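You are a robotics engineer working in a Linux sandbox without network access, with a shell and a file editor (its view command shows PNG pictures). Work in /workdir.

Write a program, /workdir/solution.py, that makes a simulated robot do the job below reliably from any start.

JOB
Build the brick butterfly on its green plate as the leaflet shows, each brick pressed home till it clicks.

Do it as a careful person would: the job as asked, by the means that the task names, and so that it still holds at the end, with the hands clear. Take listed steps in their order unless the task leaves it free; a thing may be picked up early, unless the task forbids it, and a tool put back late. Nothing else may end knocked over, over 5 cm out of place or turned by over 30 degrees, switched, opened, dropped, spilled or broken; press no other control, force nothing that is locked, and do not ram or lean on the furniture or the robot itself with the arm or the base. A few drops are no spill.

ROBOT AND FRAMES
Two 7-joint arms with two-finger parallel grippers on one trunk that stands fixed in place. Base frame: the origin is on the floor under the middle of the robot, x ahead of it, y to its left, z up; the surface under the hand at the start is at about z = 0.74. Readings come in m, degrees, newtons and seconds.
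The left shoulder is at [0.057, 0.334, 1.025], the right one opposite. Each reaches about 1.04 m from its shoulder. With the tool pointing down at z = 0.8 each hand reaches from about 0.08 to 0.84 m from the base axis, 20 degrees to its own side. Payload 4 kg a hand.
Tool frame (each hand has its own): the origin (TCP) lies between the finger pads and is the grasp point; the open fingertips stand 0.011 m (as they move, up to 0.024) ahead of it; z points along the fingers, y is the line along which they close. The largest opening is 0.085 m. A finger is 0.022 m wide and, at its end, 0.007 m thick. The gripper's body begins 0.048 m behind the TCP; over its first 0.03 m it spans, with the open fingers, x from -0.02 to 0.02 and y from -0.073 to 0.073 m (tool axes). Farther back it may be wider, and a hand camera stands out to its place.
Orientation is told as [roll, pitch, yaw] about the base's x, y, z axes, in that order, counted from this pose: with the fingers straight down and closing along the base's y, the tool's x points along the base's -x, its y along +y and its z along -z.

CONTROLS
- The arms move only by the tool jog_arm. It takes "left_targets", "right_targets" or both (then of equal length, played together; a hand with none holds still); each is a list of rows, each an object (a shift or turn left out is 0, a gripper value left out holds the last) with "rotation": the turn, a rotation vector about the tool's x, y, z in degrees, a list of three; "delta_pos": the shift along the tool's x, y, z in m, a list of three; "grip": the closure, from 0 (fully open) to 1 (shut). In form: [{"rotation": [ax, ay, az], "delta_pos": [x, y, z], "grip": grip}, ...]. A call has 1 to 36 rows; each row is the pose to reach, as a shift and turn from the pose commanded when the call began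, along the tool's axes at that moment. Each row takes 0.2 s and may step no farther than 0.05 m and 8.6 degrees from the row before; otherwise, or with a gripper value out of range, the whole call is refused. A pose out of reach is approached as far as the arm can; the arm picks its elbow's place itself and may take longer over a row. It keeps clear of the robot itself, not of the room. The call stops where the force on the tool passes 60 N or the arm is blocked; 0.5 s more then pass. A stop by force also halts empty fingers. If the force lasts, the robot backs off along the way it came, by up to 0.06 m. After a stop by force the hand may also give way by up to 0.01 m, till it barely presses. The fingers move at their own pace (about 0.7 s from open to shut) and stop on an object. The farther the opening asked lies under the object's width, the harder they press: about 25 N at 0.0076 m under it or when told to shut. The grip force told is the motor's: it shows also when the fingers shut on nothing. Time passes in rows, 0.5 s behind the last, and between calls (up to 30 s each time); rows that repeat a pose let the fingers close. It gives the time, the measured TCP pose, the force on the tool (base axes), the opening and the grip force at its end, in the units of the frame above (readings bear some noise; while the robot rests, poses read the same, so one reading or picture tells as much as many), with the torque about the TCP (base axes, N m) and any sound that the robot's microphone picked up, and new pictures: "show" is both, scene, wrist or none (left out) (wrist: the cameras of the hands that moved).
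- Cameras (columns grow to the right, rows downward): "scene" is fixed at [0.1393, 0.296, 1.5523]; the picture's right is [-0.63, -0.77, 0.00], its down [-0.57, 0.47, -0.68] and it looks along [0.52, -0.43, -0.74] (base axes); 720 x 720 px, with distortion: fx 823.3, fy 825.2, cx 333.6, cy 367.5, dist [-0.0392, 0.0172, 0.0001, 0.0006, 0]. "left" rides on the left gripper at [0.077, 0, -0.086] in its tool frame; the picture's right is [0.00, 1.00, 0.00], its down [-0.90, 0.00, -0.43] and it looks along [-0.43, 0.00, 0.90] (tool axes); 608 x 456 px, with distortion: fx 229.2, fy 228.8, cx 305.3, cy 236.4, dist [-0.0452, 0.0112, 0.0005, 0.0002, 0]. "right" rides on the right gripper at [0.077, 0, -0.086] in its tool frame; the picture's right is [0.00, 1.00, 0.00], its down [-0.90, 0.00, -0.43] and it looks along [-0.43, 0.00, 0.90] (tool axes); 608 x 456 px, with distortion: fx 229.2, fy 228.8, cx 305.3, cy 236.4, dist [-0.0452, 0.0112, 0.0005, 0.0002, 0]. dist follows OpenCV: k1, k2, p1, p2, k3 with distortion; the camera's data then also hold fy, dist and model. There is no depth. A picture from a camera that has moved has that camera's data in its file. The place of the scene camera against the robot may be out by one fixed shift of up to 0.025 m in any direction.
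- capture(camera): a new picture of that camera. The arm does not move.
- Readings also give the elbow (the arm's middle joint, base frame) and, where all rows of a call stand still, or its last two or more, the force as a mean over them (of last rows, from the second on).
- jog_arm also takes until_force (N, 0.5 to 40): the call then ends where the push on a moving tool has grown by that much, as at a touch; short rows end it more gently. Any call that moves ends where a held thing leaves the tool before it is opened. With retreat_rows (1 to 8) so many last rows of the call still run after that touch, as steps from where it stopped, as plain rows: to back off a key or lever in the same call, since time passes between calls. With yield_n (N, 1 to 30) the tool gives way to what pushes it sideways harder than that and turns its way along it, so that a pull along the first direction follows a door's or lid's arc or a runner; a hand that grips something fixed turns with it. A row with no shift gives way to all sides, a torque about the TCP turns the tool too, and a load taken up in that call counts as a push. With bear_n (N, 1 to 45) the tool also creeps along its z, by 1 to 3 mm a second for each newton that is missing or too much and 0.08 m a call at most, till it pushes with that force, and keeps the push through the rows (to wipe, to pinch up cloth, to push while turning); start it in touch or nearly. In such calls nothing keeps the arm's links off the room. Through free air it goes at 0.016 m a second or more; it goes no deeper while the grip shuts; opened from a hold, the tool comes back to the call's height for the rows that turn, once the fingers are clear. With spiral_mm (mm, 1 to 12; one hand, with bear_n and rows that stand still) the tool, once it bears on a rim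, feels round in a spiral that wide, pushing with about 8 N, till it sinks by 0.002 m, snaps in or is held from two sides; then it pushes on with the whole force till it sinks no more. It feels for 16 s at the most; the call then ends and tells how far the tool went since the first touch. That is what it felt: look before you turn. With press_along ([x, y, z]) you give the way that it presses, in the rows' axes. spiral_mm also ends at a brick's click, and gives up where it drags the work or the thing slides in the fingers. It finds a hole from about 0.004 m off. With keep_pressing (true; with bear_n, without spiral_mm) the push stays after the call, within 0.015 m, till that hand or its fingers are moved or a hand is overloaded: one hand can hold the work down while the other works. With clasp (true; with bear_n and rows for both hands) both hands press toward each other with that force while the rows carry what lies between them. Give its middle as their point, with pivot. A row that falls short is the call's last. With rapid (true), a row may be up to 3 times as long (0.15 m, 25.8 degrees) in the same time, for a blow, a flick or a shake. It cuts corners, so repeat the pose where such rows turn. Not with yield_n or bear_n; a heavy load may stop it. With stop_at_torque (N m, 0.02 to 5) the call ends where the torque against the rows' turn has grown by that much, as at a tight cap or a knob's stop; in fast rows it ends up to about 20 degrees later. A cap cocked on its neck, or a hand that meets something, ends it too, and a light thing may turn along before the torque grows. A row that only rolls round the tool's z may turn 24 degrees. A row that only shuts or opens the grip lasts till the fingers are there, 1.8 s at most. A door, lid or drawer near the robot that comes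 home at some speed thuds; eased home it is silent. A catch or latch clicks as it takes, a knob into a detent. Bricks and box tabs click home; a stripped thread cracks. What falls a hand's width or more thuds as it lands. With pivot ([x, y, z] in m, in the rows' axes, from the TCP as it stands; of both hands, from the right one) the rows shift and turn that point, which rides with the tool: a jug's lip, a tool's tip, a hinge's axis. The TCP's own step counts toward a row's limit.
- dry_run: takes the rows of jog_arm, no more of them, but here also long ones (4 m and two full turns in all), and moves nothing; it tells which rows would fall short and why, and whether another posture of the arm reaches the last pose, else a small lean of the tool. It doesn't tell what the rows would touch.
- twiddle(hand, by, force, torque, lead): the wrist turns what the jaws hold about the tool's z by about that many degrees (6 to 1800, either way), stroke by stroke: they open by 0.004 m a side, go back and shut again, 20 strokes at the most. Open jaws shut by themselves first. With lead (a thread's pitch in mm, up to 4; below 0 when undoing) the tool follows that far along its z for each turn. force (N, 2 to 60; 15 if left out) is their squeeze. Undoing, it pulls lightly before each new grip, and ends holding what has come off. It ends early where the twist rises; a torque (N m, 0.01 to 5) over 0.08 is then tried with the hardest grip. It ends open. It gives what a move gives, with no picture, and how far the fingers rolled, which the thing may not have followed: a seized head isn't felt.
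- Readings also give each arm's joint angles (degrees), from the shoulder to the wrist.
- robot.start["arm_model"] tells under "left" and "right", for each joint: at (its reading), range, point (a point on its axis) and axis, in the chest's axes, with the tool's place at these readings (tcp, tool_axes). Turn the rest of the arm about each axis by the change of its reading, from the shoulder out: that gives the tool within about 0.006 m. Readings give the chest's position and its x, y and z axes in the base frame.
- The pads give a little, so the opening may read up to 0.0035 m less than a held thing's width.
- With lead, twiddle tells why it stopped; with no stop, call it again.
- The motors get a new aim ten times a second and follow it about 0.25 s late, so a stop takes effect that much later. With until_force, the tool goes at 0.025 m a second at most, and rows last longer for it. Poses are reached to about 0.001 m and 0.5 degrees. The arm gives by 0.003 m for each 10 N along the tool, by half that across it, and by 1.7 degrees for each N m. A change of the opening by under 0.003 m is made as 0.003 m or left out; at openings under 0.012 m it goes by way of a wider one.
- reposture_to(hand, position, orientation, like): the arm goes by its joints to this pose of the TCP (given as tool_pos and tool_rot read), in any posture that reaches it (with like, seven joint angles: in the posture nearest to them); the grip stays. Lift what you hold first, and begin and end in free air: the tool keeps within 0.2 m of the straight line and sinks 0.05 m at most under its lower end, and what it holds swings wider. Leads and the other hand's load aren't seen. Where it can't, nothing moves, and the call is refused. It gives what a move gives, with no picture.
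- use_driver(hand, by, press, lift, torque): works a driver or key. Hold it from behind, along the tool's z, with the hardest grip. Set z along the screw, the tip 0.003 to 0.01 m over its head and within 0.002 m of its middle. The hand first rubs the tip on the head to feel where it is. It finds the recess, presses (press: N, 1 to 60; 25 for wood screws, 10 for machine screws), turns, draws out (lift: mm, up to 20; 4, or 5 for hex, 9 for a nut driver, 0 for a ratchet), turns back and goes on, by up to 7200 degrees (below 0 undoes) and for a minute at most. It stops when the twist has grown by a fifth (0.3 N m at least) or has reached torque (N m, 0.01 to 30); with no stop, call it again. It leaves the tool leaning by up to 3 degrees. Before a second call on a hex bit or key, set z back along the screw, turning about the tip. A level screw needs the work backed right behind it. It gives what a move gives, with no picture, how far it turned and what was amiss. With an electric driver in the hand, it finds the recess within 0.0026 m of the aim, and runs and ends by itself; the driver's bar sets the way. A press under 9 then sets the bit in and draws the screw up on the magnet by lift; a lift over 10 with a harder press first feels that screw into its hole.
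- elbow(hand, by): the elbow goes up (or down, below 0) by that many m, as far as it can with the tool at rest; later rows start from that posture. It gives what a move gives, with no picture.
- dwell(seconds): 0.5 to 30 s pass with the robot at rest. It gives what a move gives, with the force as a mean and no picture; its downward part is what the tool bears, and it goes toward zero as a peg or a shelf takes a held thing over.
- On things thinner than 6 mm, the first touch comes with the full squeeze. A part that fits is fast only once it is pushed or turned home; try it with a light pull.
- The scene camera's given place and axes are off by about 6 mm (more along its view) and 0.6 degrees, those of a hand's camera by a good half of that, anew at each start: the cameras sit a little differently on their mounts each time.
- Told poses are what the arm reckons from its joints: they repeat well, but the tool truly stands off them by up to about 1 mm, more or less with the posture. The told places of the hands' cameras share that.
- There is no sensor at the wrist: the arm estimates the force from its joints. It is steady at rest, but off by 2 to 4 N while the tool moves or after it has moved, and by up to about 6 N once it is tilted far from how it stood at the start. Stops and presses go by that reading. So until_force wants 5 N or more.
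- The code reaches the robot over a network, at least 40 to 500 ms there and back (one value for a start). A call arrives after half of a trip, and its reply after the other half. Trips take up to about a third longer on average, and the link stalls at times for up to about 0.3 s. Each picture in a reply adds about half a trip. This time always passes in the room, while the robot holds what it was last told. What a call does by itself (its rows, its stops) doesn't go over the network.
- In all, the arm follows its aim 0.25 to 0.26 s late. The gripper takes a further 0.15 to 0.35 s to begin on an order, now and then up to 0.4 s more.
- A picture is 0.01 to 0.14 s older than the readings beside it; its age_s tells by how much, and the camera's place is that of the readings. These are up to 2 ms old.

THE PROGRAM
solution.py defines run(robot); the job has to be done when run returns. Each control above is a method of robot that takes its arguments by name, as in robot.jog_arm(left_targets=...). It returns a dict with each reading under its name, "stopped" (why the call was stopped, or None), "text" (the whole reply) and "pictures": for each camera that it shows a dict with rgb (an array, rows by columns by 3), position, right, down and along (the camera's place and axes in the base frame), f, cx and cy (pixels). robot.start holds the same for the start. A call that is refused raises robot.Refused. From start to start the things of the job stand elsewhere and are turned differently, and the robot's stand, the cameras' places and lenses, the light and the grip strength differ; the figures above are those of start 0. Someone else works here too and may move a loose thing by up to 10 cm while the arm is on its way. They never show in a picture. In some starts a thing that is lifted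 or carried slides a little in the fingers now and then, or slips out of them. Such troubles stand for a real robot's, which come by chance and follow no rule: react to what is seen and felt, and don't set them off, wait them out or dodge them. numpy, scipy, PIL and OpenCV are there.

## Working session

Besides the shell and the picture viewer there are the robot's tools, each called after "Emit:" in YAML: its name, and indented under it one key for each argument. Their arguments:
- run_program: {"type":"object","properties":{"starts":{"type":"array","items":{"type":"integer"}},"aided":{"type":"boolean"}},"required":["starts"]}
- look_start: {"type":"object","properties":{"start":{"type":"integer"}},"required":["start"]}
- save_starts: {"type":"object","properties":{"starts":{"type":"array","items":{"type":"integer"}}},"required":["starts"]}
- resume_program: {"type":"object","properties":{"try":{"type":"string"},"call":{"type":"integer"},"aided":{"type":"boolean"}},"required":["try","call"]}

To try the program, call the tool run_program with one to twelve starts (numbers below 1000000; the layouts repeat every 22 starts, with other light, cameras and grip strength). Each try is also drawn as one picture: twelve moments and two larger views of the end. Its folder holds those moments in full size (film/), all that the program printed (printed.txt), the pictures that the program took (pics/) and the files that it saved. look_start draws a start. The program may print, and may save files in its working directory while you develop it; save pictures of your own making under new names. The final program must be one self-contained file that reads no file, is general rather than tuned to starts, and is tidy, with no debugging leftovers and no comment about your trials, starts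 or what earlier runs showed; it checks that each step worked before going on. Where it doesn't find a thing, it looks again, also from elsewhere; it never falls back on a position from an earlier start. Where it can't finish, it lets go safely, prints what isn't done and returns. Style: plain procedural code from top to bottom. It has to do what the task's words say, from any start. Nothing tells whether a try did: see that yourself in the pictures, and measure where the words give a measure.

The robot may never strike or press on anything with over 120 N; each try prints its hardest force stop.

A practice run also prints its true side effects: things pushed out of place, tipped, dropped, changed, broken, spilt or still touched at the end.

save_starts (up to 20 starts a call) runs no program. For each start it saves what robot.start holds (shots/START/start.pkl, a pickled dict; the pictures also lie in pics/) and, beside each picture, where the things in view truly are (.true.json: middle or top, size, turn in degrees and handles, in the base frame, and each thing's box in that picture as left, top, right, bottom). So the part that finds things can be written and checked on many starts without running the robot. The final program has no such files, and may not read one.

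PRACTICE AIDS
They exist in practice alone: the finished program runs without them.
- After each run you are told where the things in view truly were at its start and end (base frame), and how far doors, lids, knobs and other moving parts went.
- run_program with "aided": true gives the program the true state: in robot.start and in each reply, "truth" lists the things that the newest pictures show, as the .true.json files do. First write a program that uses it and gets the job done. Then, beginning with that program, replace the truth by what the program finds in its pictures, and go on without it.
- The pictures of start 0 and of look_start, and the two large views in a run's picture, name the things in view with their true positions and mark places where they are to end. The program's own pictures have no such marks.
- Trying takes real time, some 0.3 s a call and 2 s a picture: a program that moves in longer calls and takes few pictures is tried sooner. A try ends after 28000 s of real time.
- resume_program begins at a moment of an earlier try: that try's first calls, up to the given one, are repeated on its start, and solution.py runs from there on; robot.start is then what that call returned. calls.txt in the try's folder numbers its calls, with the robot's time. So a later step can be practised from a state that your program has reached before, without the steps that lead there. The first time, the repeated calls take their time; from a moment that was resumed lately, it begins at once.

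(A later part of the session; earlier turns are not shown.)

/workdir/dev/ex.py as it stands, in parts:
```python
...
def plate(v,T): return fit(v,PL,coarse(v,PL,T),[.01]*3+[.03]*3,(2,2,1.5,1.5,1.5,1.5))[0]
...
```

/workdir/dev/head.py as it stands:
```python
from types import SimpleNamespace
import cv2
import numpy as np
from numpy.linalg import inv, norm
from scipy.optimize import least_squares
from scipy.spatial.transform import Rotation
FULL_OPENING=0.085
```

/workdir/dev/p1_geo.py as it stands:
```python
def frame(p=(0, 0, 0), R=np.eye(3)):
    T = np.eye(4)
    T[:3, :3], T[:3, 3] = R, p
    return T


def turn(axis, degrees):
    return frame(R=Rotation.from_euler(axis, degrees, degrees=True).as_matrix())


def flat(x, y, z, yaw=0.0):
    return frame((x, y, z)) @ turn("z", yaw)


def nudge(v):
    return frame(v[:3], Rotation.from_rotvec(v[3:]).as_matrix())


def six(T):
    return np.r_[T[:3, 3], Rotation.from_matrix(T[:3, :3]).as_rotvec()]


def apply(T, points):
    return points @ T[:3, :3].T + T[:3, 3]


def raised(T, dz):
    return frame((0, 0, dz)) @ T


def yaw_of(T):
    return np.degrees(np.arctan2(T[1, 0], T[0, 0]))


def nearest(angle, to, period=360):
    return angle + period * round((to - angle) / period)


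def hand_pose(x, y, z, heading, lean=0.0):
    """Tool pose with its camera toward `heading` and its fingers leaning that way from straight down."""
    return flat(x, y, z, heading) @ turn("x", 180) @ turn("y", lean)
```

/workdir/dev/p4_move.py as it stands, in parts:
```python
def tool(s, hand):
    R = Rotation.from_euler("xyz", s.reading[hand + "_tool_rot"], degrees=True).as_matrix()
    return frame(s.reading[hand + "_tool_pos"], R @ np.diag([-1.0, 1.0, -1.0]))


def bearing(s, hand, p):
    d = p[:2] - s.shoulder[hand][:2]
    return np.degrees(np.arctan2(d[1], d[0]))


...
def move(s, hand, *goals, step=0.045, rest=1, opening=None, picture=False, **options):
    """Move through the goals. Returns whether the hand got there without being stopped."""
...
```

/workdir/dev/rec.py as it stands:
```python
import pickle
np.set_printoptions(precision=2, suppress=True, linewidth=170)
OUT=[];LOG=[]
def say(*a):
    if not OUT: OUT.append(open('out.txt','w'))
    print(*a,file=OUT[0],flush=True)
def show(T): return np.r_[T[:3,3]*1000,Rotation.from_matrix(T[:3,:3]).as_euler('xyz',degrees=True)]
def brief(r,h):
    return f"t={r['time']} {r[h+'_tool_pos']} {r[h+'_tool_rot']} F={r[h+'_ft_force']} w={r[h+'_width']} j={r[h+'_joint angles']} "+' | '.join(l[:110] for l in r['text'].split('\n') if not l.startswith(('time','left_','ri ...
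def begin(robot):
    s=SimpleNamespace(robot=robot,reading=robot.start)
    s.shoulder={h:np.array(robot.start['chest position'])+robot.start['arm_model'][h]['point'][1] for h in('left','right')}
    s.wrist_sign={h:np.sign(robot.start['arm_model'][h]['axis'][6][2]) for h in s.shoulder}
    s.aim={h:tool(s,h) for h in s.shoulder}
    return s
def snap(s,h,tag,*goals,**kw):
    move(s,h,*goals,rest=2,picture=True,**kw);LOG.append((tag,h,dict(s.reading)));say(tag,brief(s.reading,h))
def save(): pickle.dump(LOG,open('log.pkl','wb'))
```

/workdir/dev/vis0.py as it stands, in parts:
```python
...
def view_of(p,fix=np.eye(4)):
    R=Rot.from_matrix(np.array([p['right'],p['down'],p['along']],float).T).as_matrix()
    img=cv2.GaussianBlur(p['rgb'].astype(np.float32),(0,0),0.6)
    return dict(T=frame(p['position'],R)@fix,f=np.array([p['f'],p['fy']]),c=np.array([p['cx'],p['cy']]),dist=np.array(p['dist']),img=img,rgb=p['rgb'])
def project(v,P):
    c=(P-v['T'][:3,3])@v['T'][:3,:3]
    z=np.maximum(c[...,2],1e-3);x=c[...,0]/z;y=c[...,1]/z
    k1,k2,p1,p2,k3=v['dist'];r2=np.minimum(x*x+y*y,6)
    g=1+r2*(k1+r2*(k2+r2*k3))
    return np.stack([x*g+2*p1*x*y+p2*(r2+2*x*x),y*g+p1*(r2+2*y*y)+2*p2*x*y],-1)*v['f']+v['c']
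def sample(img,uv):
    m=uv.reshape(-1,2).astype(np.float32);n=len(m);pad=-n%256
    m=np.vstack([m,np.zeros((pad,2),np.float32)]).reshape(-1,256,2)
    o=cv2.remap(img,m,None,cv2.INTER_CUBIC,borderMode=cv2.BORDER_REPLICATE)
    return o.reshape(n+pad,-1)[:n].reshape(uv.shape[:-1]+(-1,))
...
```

View /workdir/v/a.png

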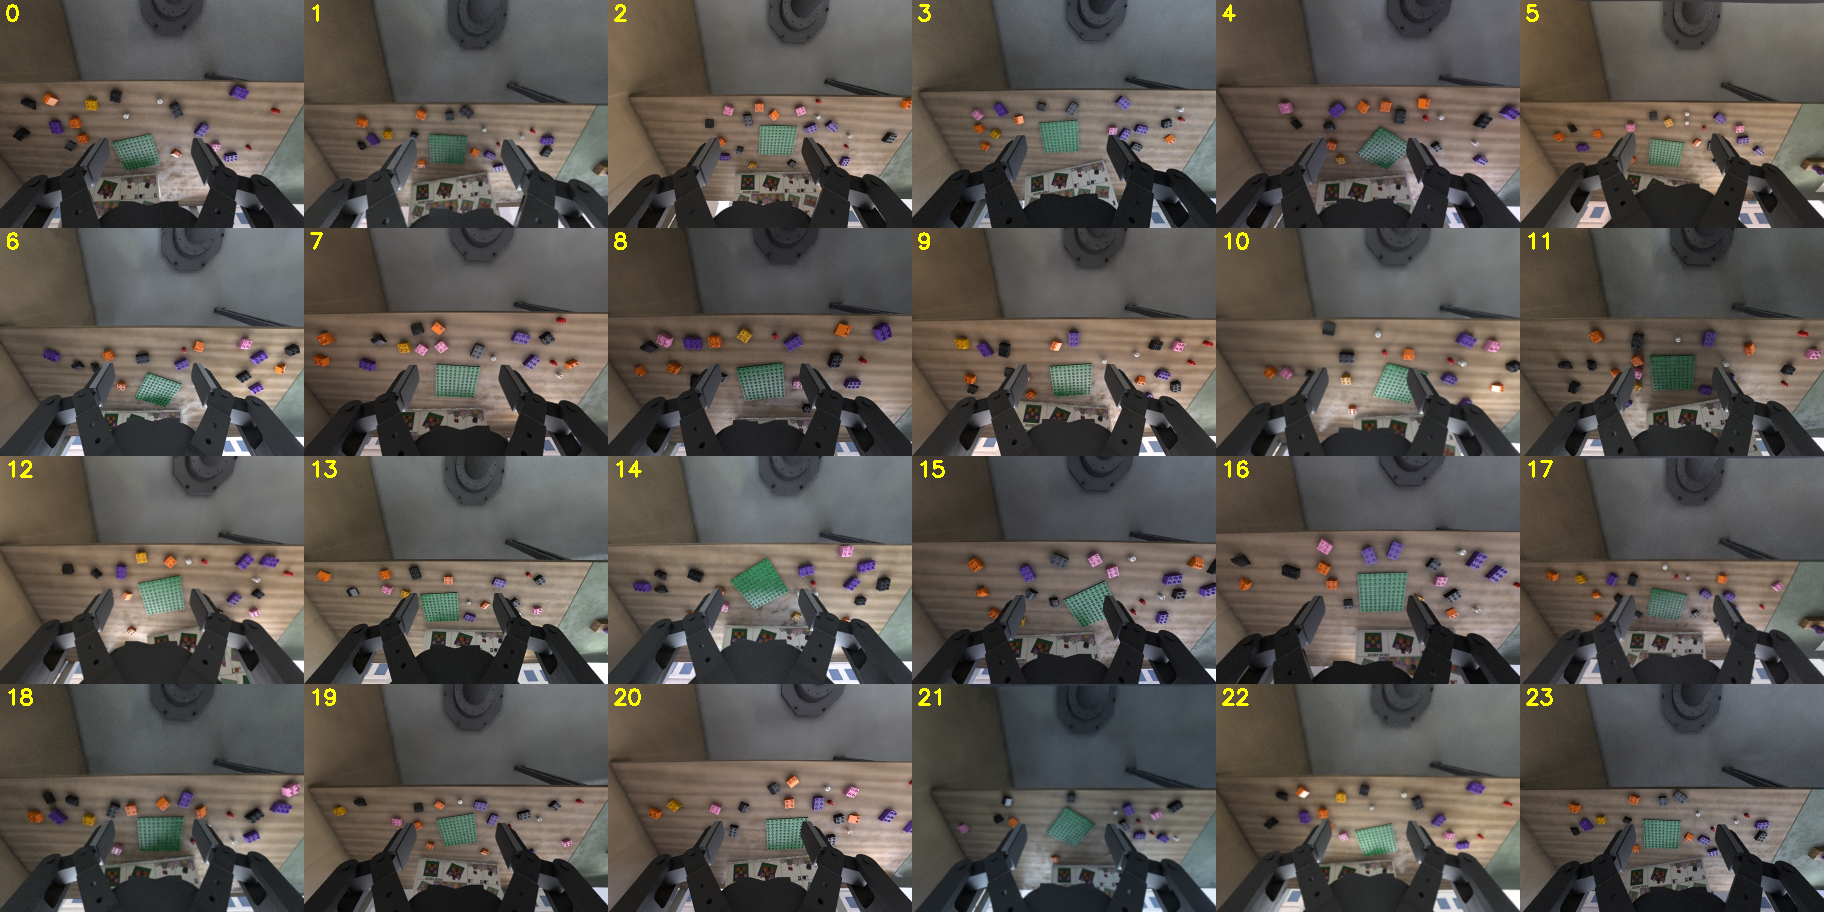

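View /workdir/v/b.png

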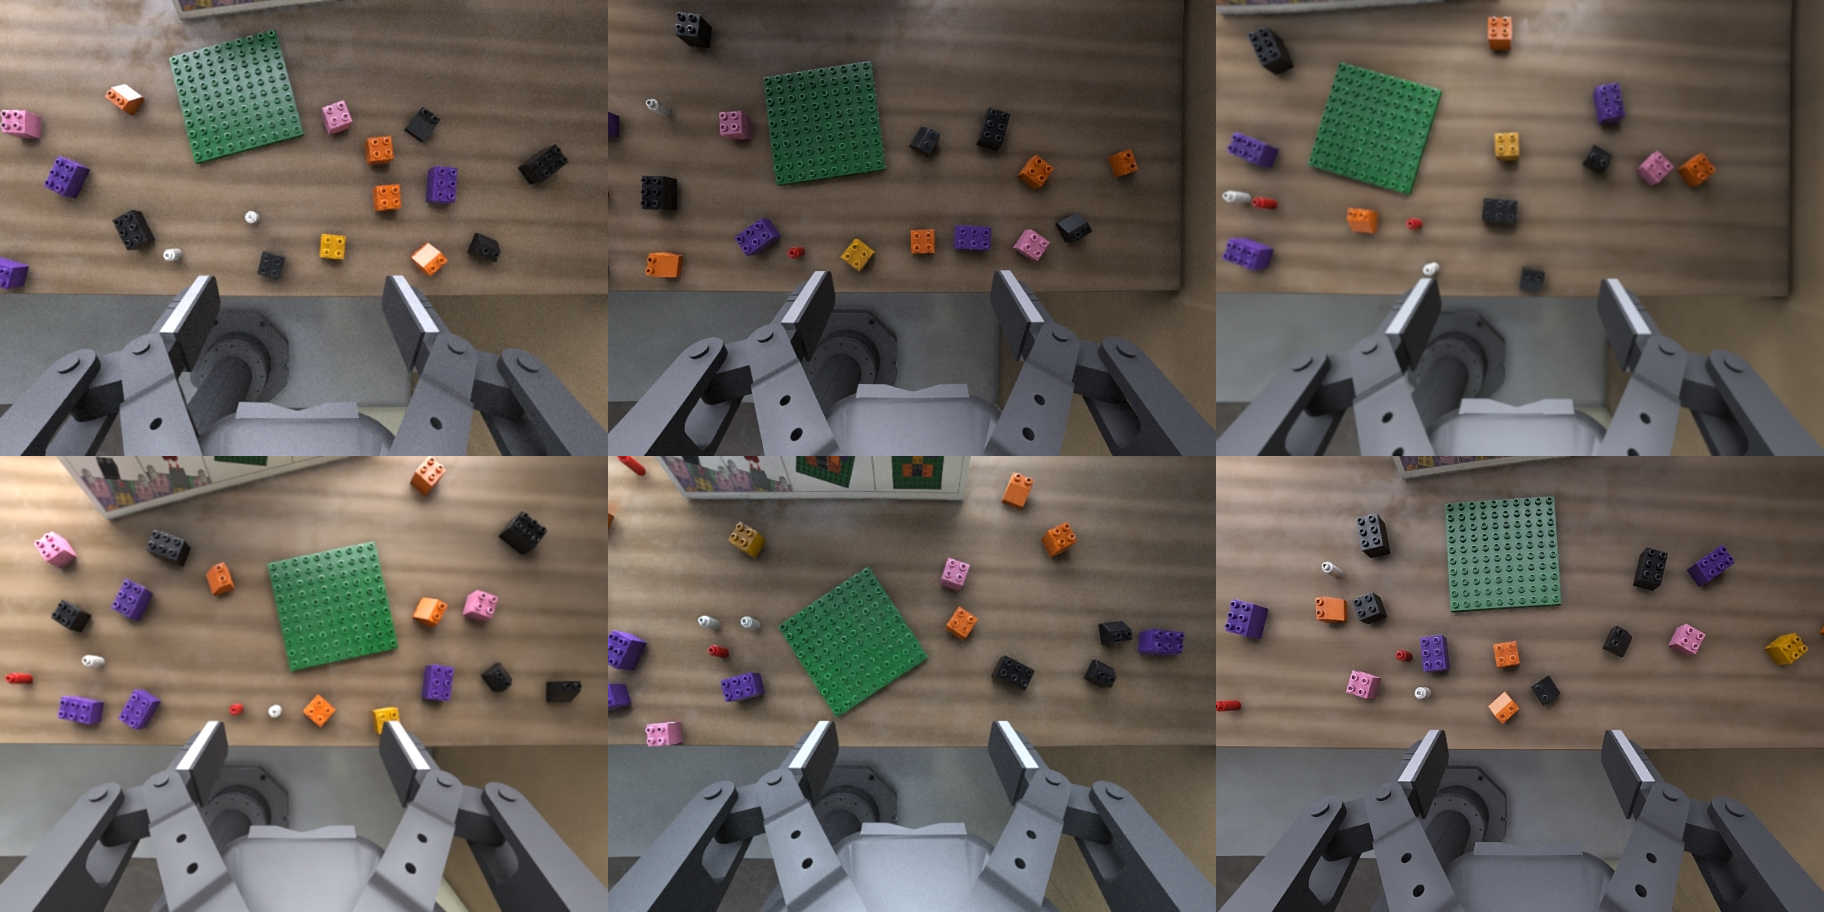

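```bash
cd /workdir/dev && cat > data.py <<'E'
import pickle,json,glob,numpy as np
def truth(k):
    T={}
    for c in('scene','left','right'):
        for t in json.load(open(f'/workdir/shots/{k}/pics/000_{c}.true.json'))['things']:
            T[(t['name'],tuple(t['centre']))]=t
    return list(T.values())
def start(k): return pickle.load(open(f'/workdir/shots/{k}/start.pkl','rb'))
E
cat > c1.py <<'E'
from data import *; from vis0 import *
np.set_printoptions(precision=2,suppress=True,linewidth=170)
S={}
for k in range(24):
    tr=truth(k); pics=[start(k)['pictures'][c] for c in('left','right')]
    if k in(0,8,10,12,14,20):
        L=pickle.load(open(f'../runs/010_start{k}/log.pkl','rb')); pics=[l[2]['pictures'][l[1]] for l in L if l[1] in l[2]['pictures']]
    else: pics=pics
    for p in pics:
        v=view_of(p); img=cv2.GaussianBlur(v['rgb'].astype(np.float32),(0,0),1)
        X,Y=np.meshgrid(np.arange(.52,.8,.004),np.arange(-.7,.3,.004)); uv=project(v,np.c_[X.ravel(),Y.ravel(),0*X.ravel()+.74])
        ok=(uv[:,0]>0)&(uv[:,0]<607)&(uv[:,1]>0)&(uv[:,1]<270)
        if ok.sum()<200: continue
        w=np.median(np.log(sample(img,uv[ok])+8),0); S.setdefault('wood',[]).append([w[0]-w[1],w[1]-w[2],w.mean()])
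        for t in tr:
            if t['size'][0]>.2: continue
            c=np.array(t['centre']);uv=project(v,c+np.array([[a,b,0] for a in(-.008,0,.008) for b in(-.008,0,.008)]))
            if (uv[:,0]>5).all() and (uv[:,0]<600).all() and (uv[:,1]>5).all() and (uv[:,1]<265).all():
                m=np.median(np.log(sample(img,uv)+8),0)-w
                S.setdefault(t['name'].split()[0],[]).append([m[0]-m[1],m[1]-m[2],m.mean()])
for n,a in S.items():
    a=np.array(a);print(n,len(a),*[np.percentile(a[:,i],[0,5,50,95,100]) for i in range(3)])
# reach statistics
for k in range(22):
    d=[min(np.hypot(t['centre'][0]-.057,t['centre'][1]-s*.334) for s in(1,-1)) for t in truth(k) if 'brick' in t['name'] and t['size'][0]<.1]
    p=[t for t in truth(k) if 'plate' in t['name']][0]
    print(k,len(d),np.sort(d)[-4:],p['centre'][:2],p['yaw'])
E
python c1.py; python -c "
from data import *
print(set(t['name'] for k in range(24) for t in truth(k)))"
```

```text
wood 84 [-0.05  0.07  0.14  0.18  0.23] [0.03 0.05 0.14 0.2  0.24] [4.2  4.41 4.71 4.92 5.04]
green 22 [-1.33 -1.23 -0.78 -0.41 -0.33] [-0.08 -0.08  0.18  0.43  0.45] [-0.69 -0.61 -0.32  0.13  0.13]
black 121 [-0.21 -0.18 -0.15 -0.08  0.01] [-0.31 -0.27 -0.21 -0.11 -0.03] [-1.32 -1.27 -0.76 -0.11  0.06]
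purple 102 [-0.08 -0.01  0.17  0.29  0.32] [-1.07 -1.04 -0.89 -0.49 -0.43] [-0.68 -0.42 -0.12  0.15  0.26]
orange 117 [-0.08  0.11  0.51  0.6   0.68] [-0.12  0.04  0.61  1.1   1.17] [-0.6  -0.47 -0.04  0.42  0.73]
pink 61 [0.17 0.2  0.3  0.39 0.4 ] [-0.49 -0.46 -0.38 -0.31 -0.29] [0.14 0.17 0.38 0.52 0.57]
yellow 25 [0.08 0.09 0.18 0.22 0.23] [0.08 0.27 1.3  1.99 2.08] [-0.53 -0.52 -0.15  0.21  0.23]
0 15 [0.7  0.72 0.76 0.78] [0.784, -0.202] -165.0
1 15 [0.73 0.76 0.8  0.81] [0.711, -0.193] 87.0
2 15 [0.75 0.79 0.79 0.8 ] [0.702, -0.218] 88.0
3 15 [0.67 0.71 0.74 0.74] [0.703, -0.27] -86.0
4 15 [0.71 0.75 0.77 0.78] [0.748, -0.302] -35.0
5 15 [0.71 0.73 0.78 0.79] [0.759, -0.181] 171.0
6 15 [0.7  0.71 0.73 0.77] [0.787, -0.267] -23.0
7 15 [0.65 0.68 0.75 0.82] [0.761, -0.176] 86.0
8 15 [0.69 0.71 0.74 0.88] [0.743, -0.171] 8.0
9 15 [0.73 0.73 0.76 0.81] [0.747, -0.193] 94.0
10 15 [0.72 0.8  0.82 0.84] [0.743, -0.084] -106.0
11 15 [0.74 0.77 0.77 0.8 ] [0.703, -0.21] 91.0
12 15 [0.76 0.77 0.81 0.85] [0.702, -0.341] -168.0
13 15 [0.72 0.72 0.75 0.77] [0.716, -0.208] 93.0
14 15 [0.77 0.79 0.8  0.82] [0.651, -0.212] 33.0
15 15 [0.64 0.73 0.75 0.75] [0.73, -0.143] 120.0
16 15 [0.7  0.72 0.73 0.8 ] [0.703, -0.26] 91.0
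17 15 [0.75 0.76 0.8  0.82] [0.711, -0.201] 167.0
18 15 [0.64 0.69 0.72 0.75] [0.717, -0.187] 91.0
19 15 [0.72 0.73 0.79 0.84] [0.703, -0.122] -170.0
20 15 [0.72 0.75 0.76 0.79] [0.782, -0.27] -176.0
21 15 [0.75 0.77 0.82 0.82] [0.678, -0.14] 57.0
{'purple two-by-three brick', 'yellow two-by-two brick', 'pink two-by-two brick', 'orange two-by-two sloped brick', 'black two-by-two sloped brick', 'black two-by-two brick', 'green base plate', 'black two-by-three brick', 'orange two-by-two brick'}
```

```bash
cd /workdir/dev && cat head.py p1_geo.py p4_move.py rec.py > ../solution.py && cat >> ../solution.py <<'E'
def do(s,h,tag,*g,**kw):
    move(s,h,*g,**kw);say(tag,brief(s.reading,h))
def run(robot):
    s=begin(robot);h='right'
    # stud pinch of the black slope
    T=[t for t in robot.start['truth'] if t['name'].startswith('black two-by-two sloped')][0]
    B=flat(*T['centre'][:2],.74,T['yaw']);c=apply(B,np.array([-.008,0,0]));hd=nearest(T['yaw']+90,bearing(s,h,c),180)
    do(s,h,'over',hand_pose(c[0],c[1],.85,hd),opening=.022)
    snap(s,h,'pre',hand_pose(c[0],c[1],.80,hd))
    do(s,h,'down',hand_pose(c[0],c[1],.74+.0192+.024+.0006,hd),until_force=6)
    do(s,h,'grip',opening=0,rest=2)
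    snap(s,h,'lift',raised(s.aim[h],.04))
    do(s,h,'down',raised(s.aim[h],-.046),until_force=20,step=.005)
    snap(s,h,'lift',raised(s.aim[h],.04))
    do(s,h,'down',raised(s.aim[h],-.046),until_force=6,step=.005)
    do(s,h,'open',opening=.022,rest=2)
    do(s,h,'up',raised(s.aim[h],.08))
    # leaned grasp of the pink, put down 8 cm away
    c=np.array([.749,-.346,.74]);hd=21
    def tip(c,hd,lean,low=.003): 
        T=hand_pose(*c,hd,lean);return frame((0,0,low+.011*np.sin(np.radians(lean))))@T@frame((0,0,-.0233))
    G=tip(c+.005*np.array([np.cos(.37),np.sin(.37),0]),hd,40)
    do(s,h,'over',hand_pose(.65,-.35,.88,hd),raised(G,.07),opening=.05)
    snap(s,h,'pre',raised(G,.04))
    do(s,h,'down',G,until_force=6)
    do(s,h,'grip',opening=0,rest=2)
    snap(s,h,'lift',raised(G,.04))
    G2=frame((-.19,-.06,0))@G
    do(s,h,'carry',raised(G2,.04));do(s,h,'down',raised(G2,-.002),until_force=6);do(s,h,'open',opening=.05,rest=2);snap(s,h,'up',raised(G2,.08))
    # friction drag of the plate
    p=np.array([.784,-.202]);q=p+[-.05,-.012]
    do(s,h,'over',hand_pose(.62,-.25,.88,15),hand_pose(*q,.80,15),opening=.04)
    do(s,h,'down',hand_pose(*q,.76,15),until_force=10,step=.005)
    z=s.aim[h][2,3]
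    do(s,h,'drag',hand_pose(q[0]-.07,q[1],z,15),step=.005,bear_n=10)
    s.aim[h]=tool(s,h);z=s.aim[h][2,3]
    do(s,h,'turn',hand_pose(q[0]-.07,q[1]+.02,z,35),hand_pose(q[0]-.065,q[1]+.03,z,55),step=.004,bear_n=10)
    s.aim[h]=tool(s,h)
    snap(s,h,'up',raised(s.aim[h],.1))
    snap(s,h,'survey',hand_pose(.55,-.3,.96,0,25),opening=.085)
    snap(s,'left','survey',hand_pose(.55,.3,.96,0,25))
    snap(s,'left','far',hand_pose(.85,.1,.83,-16,45))
    save()
E
```

```text
(no output)
```

Emit:
run_program:
  starts: [0]
  aided: true

```text
start 0: the program ran to its end; ended at 82 s after 29 calls; force stops 0; side effects: none; picture: runs/011_start0/film.png
truly, at the start (base frame, m): green base plate middle [0.784, -0.202, 0.745], turned -165.0 degrees; black two-by-three brick middle [0.591, -0.06, 0.752], turned 28.0 degrees; black two-by-three brick middle [0.686, -0.644, 0.752], turned 127.0 degrees; purple two-by-three brick middle [0.667, 0.04, 0.752], turned -27.0 degrees; purple two-by-three brick middle [0.802, 0.19, 0.752], turned -77.0 degrees; orange two-by-two brick middle [0.636, -0.415, 0.752], turned 95.0 degrees; orange two-by-two brick middle [0.702, -0.405, 0.752], turned -82.0 degrees; purple two-by-three brick middle [0.654, -0.494, 0.752], turned -5.0 degrees; purple two-by-three brick middle [0.53, 0.137, 0.752], turned 74.0 degrees; orange two-by-two sloped brick middle [0.551, -0.475, 0.752], turned 41.0 degrees; orange two-by-two sloped brick middle [0.781, -0.044, 0.752], turned -37.0 degrees; pink two-by-two brick middle [0.749, -0.346, 0.752], turned 111.0 degrees; pink two-by-two brick middle [0.744, 0.108, 0.752], turned 88.0 degrees; black two-by-two sloped brick middle [0.567, -0.558, 0.752], turned -23.0 degrees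; yellow two-by-two brick middle [0.569, -0.34, 0.752], turned 174.0 degrees; black two-by-two brick middle [0.543, -0.256, 0.752], turned -104.0 degrees
truly, at the end (base frame, m): green base plate middle [0.716, -0.175, 0.745], turned -155.0 degrees; black two-by-three brick middle [0.591, -0.06, 0.752], turned 28.0 degrees; black two-by-three brick middle [0.686, -0.644, 0.752], turned 127.0 degrees; purple two-by-three brick middle [0.667, 0.04, 0.752], turned -27.0 degrees; purple two-by-three brick middle [0.802, 0.19, 0.752], turned -77.0 degrees; orange two-by-two brick middle [0.636, -0.415, 0.752], turned 95.0 degrees; orange two-by-two brick middle [0.702, -0.405, 0.752], turned -82.0 degrees; purple two-by-three brick middle [0.654, -0.494, 0.752], turned -5.0 degrees; purple two-by-three brick middle [0.53, 0.137, 0.752], turned 74.0 degrees; orange two-by-two sloped brick middle [0.551, -0.475, 0.752], turned 41.0 degrees; orange two-by-two sloped brick middle [0.781, -0.044, 0.752], turned -37.0 degrees; pink two-by-two brick middle [0.679, -0.337, 0.752], turned 122.0 degrees; pink two-by-two brick middle [0.744, 0.108, 0.752], turned 88.0 degrees; black two-by-two sloped brick middle [0.568, -0.559, 0.752], turned -23.0 degrees; yellow two-by-two brick middle [0.569, -0.34, 0.752], turned 174.0 degrees; black two-by-two brick middle [0.543, -0.256, 0.752], turned -104.0 degrees
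```

```bash
cd /workdir && cut -c1-330 runs/011_start0/out.txt; python -c "
import pickle,cv2,numpy as np
L=pickle.load(open('runs/011_start0/log.pkl','rb'))
ims=[l[2]['pictures'][l[1]]['rgb'][...,::-1] for l in L if l[1] in l[2]['pictures']]
print(len(ims),[l[0] for l in L])
ims=(ims+[ims[0]*0]*9)[:9]
cv2.imwrite('v/a.png',np.vstack([np.hstack(ims[i*3:i*3+3]) for i in range(3)]))
"
```

```text
over t=9.4 [0.5604, -0.5546, 0.8496] [0.0, -0.2, 67.2] F=[-0.8, 0.8, 1.0] w=0.022 j=[-4.8, 46.4, 35.9, 81.6, -29.1, 61.5, -66.6] 
pre t=11.1 [0.5601, -0.5549, 0.8001] [0.0, -0.2, 67.3] F=[-1.1, 0.8, -0.3] w=0.022 j=[-5.8, 50.3, 33.7, 83.9, -31.5, 55.5, -64.6] 
down t=13.1 [0.5606, -0.5546, 0.7841] [0.0, -0.2, 67.3] F=[-0.7, 1.8, 1.6] w=0.022 j=[-6.1, 51.7, 33.0, 84.4, -32.3, 53.7, -64.1] 
grip t=14.9 [0.5606, -0.5546, 0.7843] [0.0, -0.2, 67.3] F=[-0.7, 1.9, 1.8] w=0.0092 j=[-6.1, 51.7, 33.0, 84.4, -32.3, 53.7, -64.1] 
lift t=16.4 [0.5605, -0.5551, 0.8242] [0.0, -0.2, 67.3] F=[-1.9, 0.6, -1.1] w=0.0092 j=[-5.4, 48.3, 34.6, 82.8, -30.2, 58.3, -65.7] 
down t=19.7 [0.5612, -0.5551, 0.7843] [-0.1, -0.2, 67.2] F=[-3.7, 1.6, 11.4] w=0.0092 j=[-6.3, 51.7, 32.8, 84.3, -32.2, 53.6, -64.2] 
lift t=21.4 [0.5605, -0.555, 0.8182] [0.0, -0.2, 67.3] F=[-1.5, 1.9, -0.6] w=0.0092 j=[-5.6, 48.7, 34.1, 83.2, -30.3, 57.5, -65.6] 
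down t=24.5 [0.5604, -0.5547, 0.7842] [0.0, -0.2, 67.3] F=[-0.9, 0.5, 1.6] w=0.0092 j=[-6.3, 51.5, 32.6, 84.4, -31.9, 53.5, -64.3] stopped in row 10 (right hand): the force on the tool changed by as much as was asked; the commanded pose now 
open t=26.3 [0.5605, -0.5547, 0.7842] [0.0, -0.2, 67.3] F=[-0.7, 0.5, 1.3] w=0.0216 j=[-6.3, 51.6, 32.6, 84.4, -31.9, 53.5, -64.3] 
up t=27.8 [0.5603, -0.5546, 0.8644] [0.0, -0.2, 67.3] F=[-1.9, 1.1, -1.0] w=0.0216 j=[-5.0, 45.1, 35.6, 80.7, -27.8, 63.0, -67.5] 
over t=33.4 [0.7404, -0.3491, 0.8375] [0.5, 39.8, -158.9] F=[0.1, 1.7, -2.0] w=0.0496 j=[-26.1, 49.5, -26.3, 93.9, -18.1, 5.8, 52.9] 
pre t=35.0 [0.7401, -0.35, 0.8066] [0.5, 39.8, -158.9] F=[0.8, 0.1, -1.9] w=0.0496 j=[-27.1, 53.3, -27.7, 94.3, -16.9, 2.1, 54.0] 
down t=37.9 [0.7403, -0.3503, 0.7669] [0.5, 39.9, -158.9] F=[0.6, -0.6, -0.7] w=0.0496 j=[-27.9, 58.5, -29.2, 94.3, -14.9, -2.2, 55.0] 
grip t=39.9 [0.7403, -0.3503, 0.7669] [0.5, 39.9, -158.9] F=[0.5, -0.6, -0.7] w=0.0 j=[-27.9, 58.5, -29.2, 94.3, -15.0, -2.2, 55.0] 
lift t=41.5 [0.7408, -0.3504, 0.8075] [0.1, 39.9, -159.3] F=[-0.4, 0.9, -2.0] w=0.0 j=[-27.3, 53.4, -28.0, 94.1, -16.1, 2.5, 53.1] 
carry t=43.9 [0.5504, -0.409, 0.8078] [0.1, 39.9, -159.2] F=[0.4, 1.0, -1.2] w=0.0 j=[-57.3, 50.0, -44.6, 126.3, -6.6, -13.3, 60.3] 
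down t=46.7 [0.5503, -0.4093, 0.7656] [0.0, 39.9, -159.2] F=[-0.6, 1.3, 1.9] w=0.0 j=[-55.8, 56.9, -42.0, 126.2, -3.7, -19.2, 61.6] 
open t=48.9 [0.5499, -0.4096, 0.7653] [0.2, 40.1, -159.3] F=[-0.5, 0.7, -1.7] w=0.0504 j=[-55.8, 57.0, -42.0, 126.5, -3.6, -19.8, 61.5] 
up t=50.6 [0.55, -0.4092, 0.8471] [0.2, 40.1, -159.3] F=[1.0, 0.9, -1.4] w=0.0504 j=[-59.1, 43.4, -46.9, 125.6, -6.8, -7.3, 56.7] 
over t=54.5 [0.7347, -0.2142, 0.798] [0.2, 0.0, -165.2] F=[-1.4, 0.2, 0.6] w=0.0404 j=[10.7, 65.7, 3.4, 41.0, -3.0, 73.5, 6.4] 
down t=57.3 [0.7359, -0.2151, 0.7736] [0.1, -0.1, -165.2] F=[0.7, 1.1, 1.9] w=0.0404 j=[10.6, 67.5, 3.3, 41.6, -3.1, 71.0, 6.5] stopped in row 9 (right hand): the force on the tool changed by as much as was asked; the commanded pose now l
drag t=62.1 [0.6655, -0.2133, 0.7733] [-0.2, 0.4, -164.9] F=[-0.5, 1.7, 8.9] w=0.0396 j=[11.8, 56.7, 2.4, 66.5, -2.7, 56.4, 6.2] 
turn t=65.5 [0.669, -0.1828, 0.7739] [0.2, 0.0, -125.3] F=[-0.1, -0.1, 7.7] w=0.0368 j=[10.5, 58.5, -6.7, 62.9, 6.8, 58.8, 37.1] 
up t=67.4 [0.6677, -0.1838, 0.8662] [0.1, -0.5, -125.3] F=[-0.8, 1.6, -1.2] w=0.0396 j=[10.6, 52.3, -7.2, 58.0, 6.4, 70.3, 37.5] 
survey t=70.7 [0.5497, -0.3011, 0.9531] [0.2, 24.6, -179.6] F=[0.1, 1.5, -2.0] w=0.0848 j=[9.8, 15.8, 6.7, 112.6, -0.5, 27.1, -3.0] 
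survey t=77.8 [0.55, 0.2998, 0.9605] [0.2, 25.2, -179.9] F=[1.8, -1.4, -0.8] w=0.0852 j=[-1.7, 15.4, -7.6, 112.0, 8.6, 27.9, -11.9] 
far t=81.2 [0.8499, 0.0999, 0.8304] [0.1, 44.9, 164.2] F=[1.4, -1.3, -0.7] w=0.0852 j=[14.8, 58.5, -2.9, 70.1, 17.5, 6.8, -15.9] 
10 ['pre', 'lift', 'lift', 'pre', 'lift', 'up', 'up', 'survey', 'survey', 'far']
```

View /workdir/v/a.png

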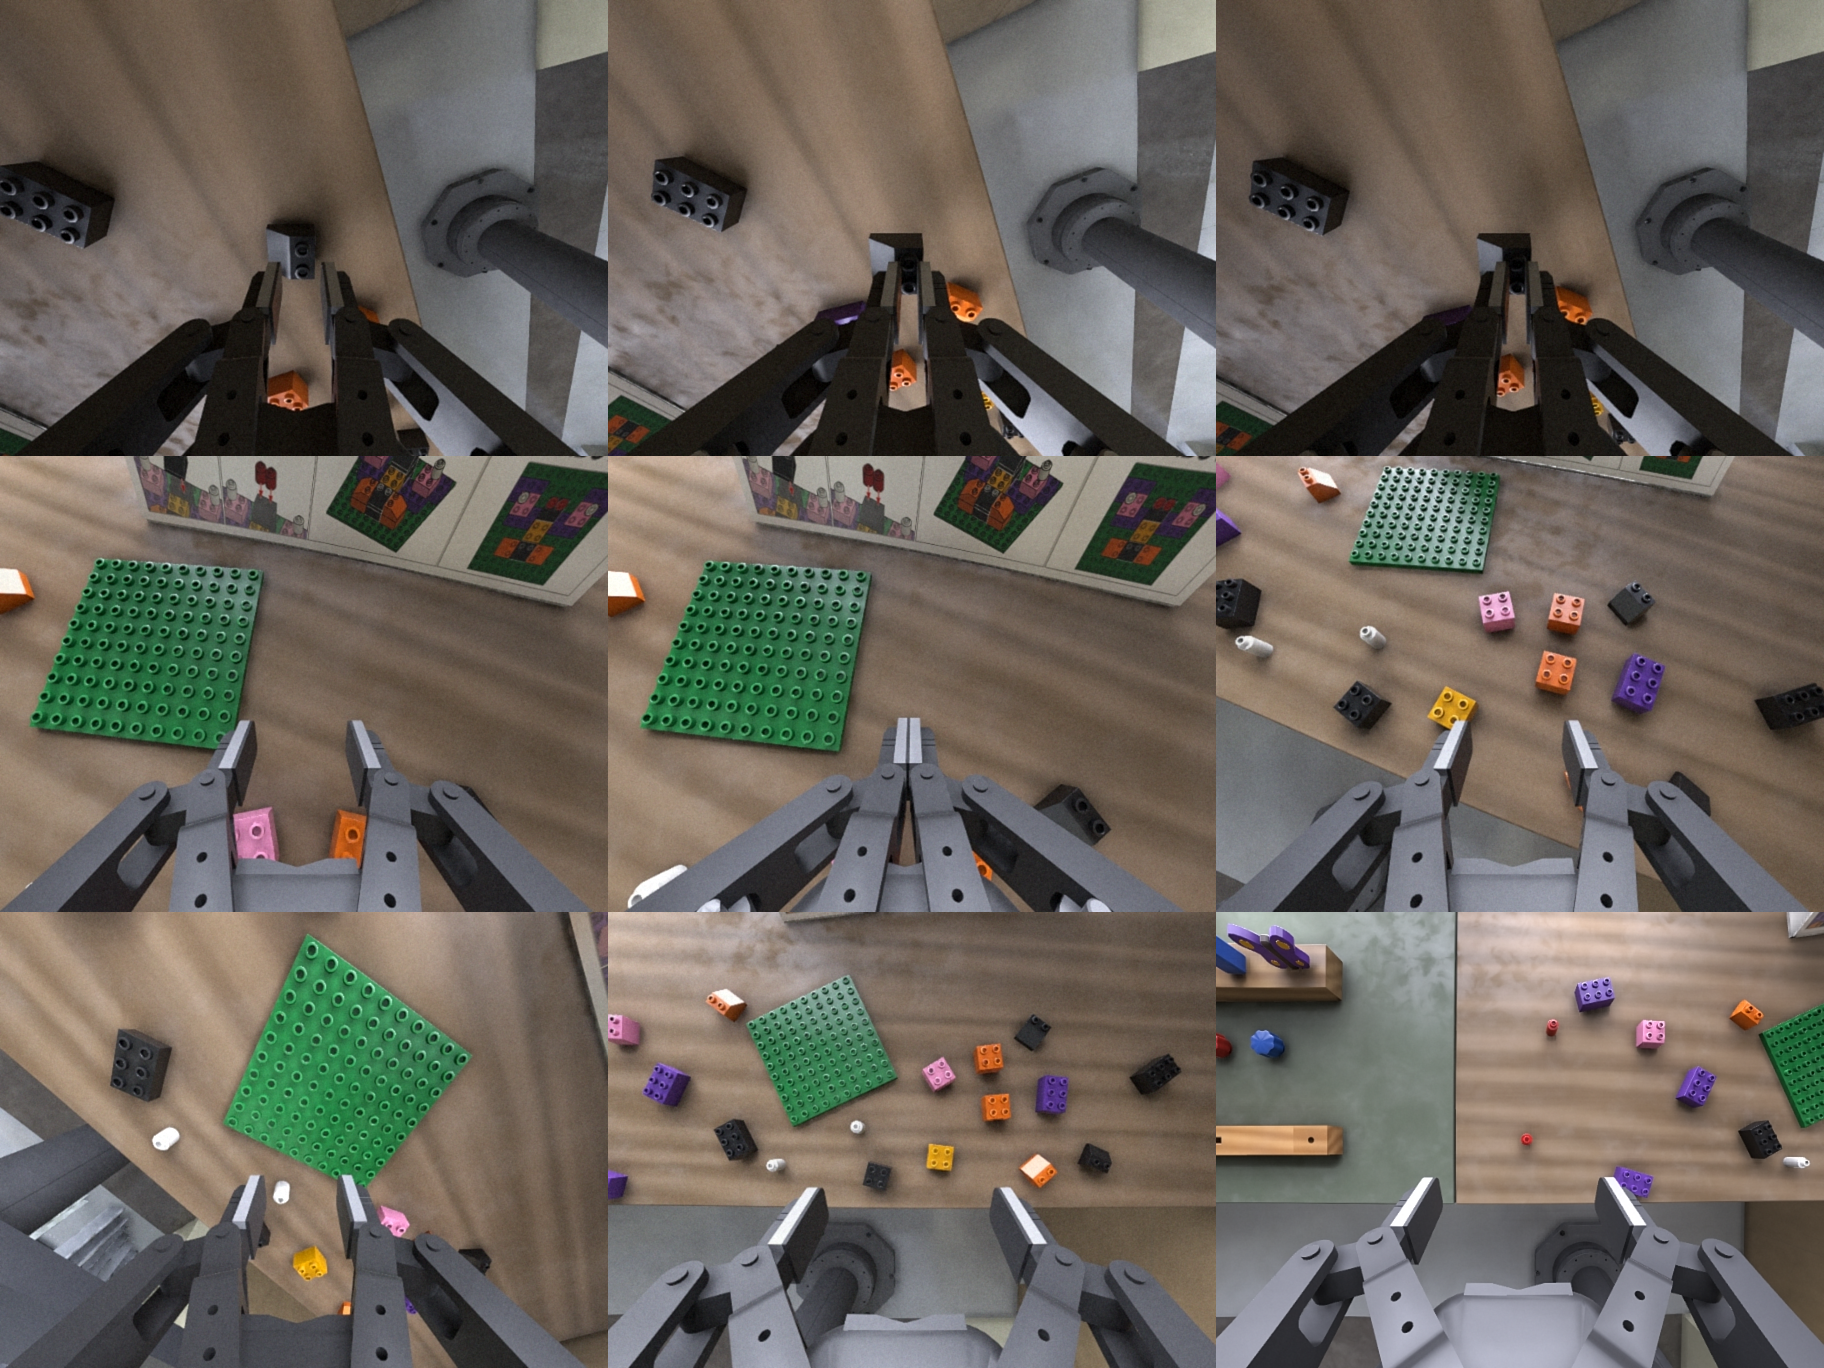

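```bash
cd /workdir
cd dev && cat > head.py <<'E'
"""Builds the brick butterfly of the leaflet on its green plate."""
from functools import lru_cache
from types import SimpleNamespace

import cv2
import numpy as np
from numpy.linalg import inv, norm
from scipy import ndimage
from scipy.optimize import least_squares
from scipy.spatial import ConvexHull
from scipy.spatial.transform import Rotation

# Bricks, in metres. A brick's frame lies in the middle of its underside; a slope falls toward its +x.
PITCH, GAP = 0.016, 0.00025
BODY, PLATE, LIP = 0.0192, 0.0064, 0.0064
STUD_HEIGHT, STUD_RADIUS, HOLE_RADIUS = 0.004, 0.0046, 0.0029
STUDS = {"plate": (10, 10), "2x3": (3, 2), "2x2": (2, 2), "slope": (2, 2), "round": (1, 1)}
SYMMETRY = {"plate": 90, "2x3": 180, "2x2": 90, "slope": 360, "round": 360}

# The leaflet, step by step: colour, kind, column and row of the middle as seen from above, layer, turn,
# and the grip that leaves room for the fingers (closing along the brick's x or y, or on its studs).
LEAFLET = [
    (2, "black", "2x3", 4.5, 3.0, 0, 0, "y"),
    (2, "black", "2x3", 4.5, 6.0, 0, 0, "y"),
    (3, "purple", "2x3", 2.0, 3.5, 0, 90, "y"),
    (3, "purple", "2x3", 7.0, 3.5, 0, 90, "y"),
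    (4, "orange", "2x2", 2.5, 6.5, 0, 90, "y"),
    (4, "orange", "2x2", 6.5, 6.5, 0, 90, "y"),
    (5, "purple", "2x3", 1.0, 1.5, 0, 90, "x"),
    (5, "purple", "2x3", 8.0, 1.5, 0, 90, "x"),
    (6, "orange", "slope", 2.5, 6.5, 1, 90, "y"),
    (6, "orange", "slope", 6.5, 6.5, 1, -90, "y"),
    (7, "pink", "2x2", 1.5, 2.5, 1, 0, "y"),
    (7, "pink", "2x2", 7.5, 2.5, 1, 0, "y"),
    (8, "black", "slope", 4.5, 6.5, 1, 180, "studs"),
    (8, "yellow", "2x2", 4.5, 4.5, 1, 0, "y"),
    (9, "black", "2x2", 4.5, 2.5, 1, 0, "y"),
    (10, "white", "round", 1.0, 2.0, 2, 0, "y"),
    (10, "white", "round", 8.0, 2.0, 2, 0, "y"),
    (11, "black", "slope", 4.5, 2.5, 2, 180, "y"),
    (12, "red", "round", 4.0, 2.0, 3, 90, "y"),
    (12, "red", "round", 5.0, 2.0, 3, 90, "y"),
]

# Robot and room.
TABLE = 0.74
FULL_OPENING = 0.085
FINGER_HALF_WIDTH = 0.011
REACH = 0.70
WRIST = 0.31
CAMERA = np.array([0.077, 0, -0.086])

# Pixel labels.
LABELS = ["hidden", "wood", "grey", "green", "black", "white", "purple", "pink", "red", "orange", "yellow"]
HIDDEN, WOOD, GREY, GREEN, BLACK, WHITE, PURPLE, PINK, RED, ORANGE, YELLOW = range(len(LABELS))
E
cat > p2_see.py <<'E'
def fingertip(opening):
    """How far the fingertips stand ahead of the TCP."""
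    return np.interp(opening, [0.017, 0.032, 0.049, 0.068, 0.085], [0.024, 0.0233, 0.021, 0.017, 0.011])


def finger_solids(opening):
    """Corners of the pads and of the links behind them, in the tool frame."""
    y, tip = opening / 2, fingertip(opening)
    pad = [(FINGER_HALF_WIDTH, y, y + 0.007, tip), (FINGER_HALF_WIDTH, y, y + 0.014, tip - 0.033)]
    link = [(0.017, 0, y + 0.02, tip - 0.033), (0.02, 0, 0.075, -0.045), (0.03, 0, 0.075, -0.075)]
    return [np.array([(a * x, side * b, z) for x, inner, outer, z in part for a in (-1, 1) for b in (inner, outer)])
            for part in (pad, link) for side in (-1, 1)]


def project(view, points):
    c = (points - view.T[:3, 3]) @ view.T[:3, :3]
    z = np.maximum(c[..., 2], 1e-3)
    x, y = c[..., 0] / z, c[..., 1] / z
    k1, k2, p1, p2, k3 = view.dist
    r2 = np.minimum(x * x + y * y, 6)
    gain = 1 + r2 * (k1 + r2 * (k2 + r2 * k3))
    u = x * gain + 2 * p1 * x * y + p2 * (r2 + 2 * x * x)
    v = y * gain + 2 * p2 * x * y + p1 * (r2 + 2 * y * y)
    return np.stack([u, v], -1) * view.focal + view.centre


def sample(image, uv):
    flat_uv = uv.reshape(-1, 2).astype(np.float32)
    grid = np.vstack([flat_uv, np.zeros((256 - len(flat_uv) % 256, 2), np.float32)]).reshape(-1, 256, 2)
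    values = cv2.remap(image, grid, None, cv2.INTER_CUBIC, borderMode=cv2.BORDER_REPLICATE)
    return values.reshape(-1, 3)[:len(flat_uv)].reshape(uv.shape[:-1] + (3,))


def label_at(view, points):
    u, v = np.moveaxis(np.round(project(view, points)).astype(int), -1, 0)
    return view.labels[np.clip(v, 0, view.labels.shape[0] - 1), np.clip(u, 0, view.labels.shape[1] - 1)]


def outline(view, points):
    """Mask of the pixels that the convex hull of the points covers."""
    hull = cv2.convexHull(np.round(np.clip(project(view, points), -2000, 2000) * 16).astype(np.int32))
    return cv2.fillConvexPoly(np.zeros(view.image.shape[:2], np.uint8), hull, 1, cv2.LINE_8, 4) > 0


def floor_grid(xs, ys, z):
    x, y = np.meshgrid(xs, ys, indexing="ij")
    return np.dstack([x, y, np.full_like(x, z)])


def tint(image):
    """Brightness, and two colour differences that don't change with it."""
    r, g, b = np.moveaxis(np.log(cv2.GaussianBlur(image, (0, 0), 0.9) + 8), -1, 0)
    return (r + g + b) / 3, np.dstack([r - g, g - b])


def label_pixels(view, hidden, wood_tint):
    """Name each pixel's colour, with the table's wood as the reference for colour cast and brightness."""
    light, colour = tint(view.image)
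    off_wood = colour - wood_tint
    a, b = off_wood[..., 0] + 0.15, off_wood[..., 1] + 0.19
    hue, strength = np.degrees(np.arctan2(b, a)), np.hypot(a, b)
    woodlike = (strength > 0.09) & (strength < 0.42) & (hue > 15) & (hue < 85) & ~hidden
    weight = np.float32(woodlike) + 1e-6
    level = cv2.GaussianBlur(light * weight, (0, 0), 30) / cv2.GaussianBlur(weight, (0, 0), 30)
    light = light - level
    labels = np.full(hue.shape, GREY, np.uint8)
    labels[(light < -0.35) & (strength < 0.3)] = BLACK
    labels[woodlike & (light > -0.9)] = WOOD
    labels[(light > 0.38) & (strength < 0.3)] = WHITE
    for label, low, high, least in ((GREEN, 115, 180, 0.25), (PURPLE, -85, -45, 0.35), (PINK, -45, -8, 0.25),
                                    (RED, -8, 25, 0.6), (ORANGE, 25, 67, 0.5), (YELLOW, 67, 100, 0.5)):
        labels[(hue > low) & (hue <= high) & (strength > least)] = label
    labels[hidden] = HIDDEN
    return labels


def make_view(s, hand, picture):
    axes = Rotation.from_matrix(np.array([picture["right"], picture["down"], picture["along"]]).T).as_matrix()
    view = SimpleNamespace(T=frame(picture["position"], axes) @ s.mount[hand], tool=tool(s, hand),
                           focal=np.array([picture["f"], picture["fy"]]), dist=picture["dist"],
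                           centre=np.array([picture["cx"], picture["cy"]]),
                           image=cv2.GaussianBlur(picture["rgb"].astype(np.float32), (0, 0), 0.6))
    fingers = [outline(view, apply(view.tool, part)) for part in finger_solids(s.reading[hand + "_width"])]
    hidden = ndimage.binary_dilation(np.any(fingers, 0), iterations=5)
    hidden[:2], hidden[-2:], hidden[:, :2], hidden[:, -2:] = True, True, True, True
    if hand not in s.wood_tint:
        below = view.T[:3, 3] + floor_grid(np.arange(-0.1, 0.15, 0.004), np.arange(-0.2, 0.2, 0.004), 0) * [1, 1, 0]
        below[..., 2] = s.table
        u, v = np.round(project(view, below.reshape(-1, 3))).astype(int).T
        s.wood_tint[hand] = np.median(tint(view.image)[1][v.clip(0, hidden.shape[0] - 1), u.clip(0, hidden.shape[1] - 1)], 0)
    view.labels = label_pixels(view, hidden, s.wood_tint[hand])
    return view
E
cat > off.py <<'E'
import pickle,sys,glob,json
for f in sorted(glob.glob('/workdir/dev/head.py'))+sorted(glob.glob('/workdir/dev/p[0-9]_*.py')): exec(compile(open(f).read(),f,'exec'))
from data import *
np.set_printoptions(precision=2,suppress=True,linewidth=170)
PAL=np.array([(60,0,60),(110,150,190),(128,128,128),(0,160,0),(0,0,0),(255,255,255),(200,0,110),(200,150,255),(0,0,255),(0,120,255),(0,255,255)],np.uint8)
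def state(): return SimpleNamespace(mount={'left':np.eye(4),'right':np.eye(4)},wood_tint={},table=.74)
def views(run,s=None):
    s=s or state();o=[]
    for tag,h,r in pickle.load(open(f'/workdir/runs/{run}/log.pkl','rb')):
        if h in r['pictures']:
            s.reading=r;v=make_view(s,h,r['pictures'][h]);v.tag=tag;v.rgb=r['pictures'][h]['rgb'];v.hand=h;o.append(v)
    return o
def montage(ims,n,name='a',z=1):
    ims=list(ims);ims+=[ims[0]*0]*(-len(ims)%n)
    m=np.vstack([np.hstack(ims[i:i+n]) for i in range(0,len(ims),n)])
    cv2.imwrite(f'/workdir/v/{name}.png',cv2.resize(m,None,fx=z,fy=z,interpolation=cv2.INTER_AREA if z<1 else cv2.INTER_CUBIC))
E
cat > t3.py <<'E'
from off import *
ims=[]
for k in(0,8,10,12,14,20):
    V=views(f'010_start{k}')
    ims+=[PAL[v.labels][:340] for v in V[:4]]
montage(ims,4,z=.75)
E
python t3.py
```

```text
(no output)
```

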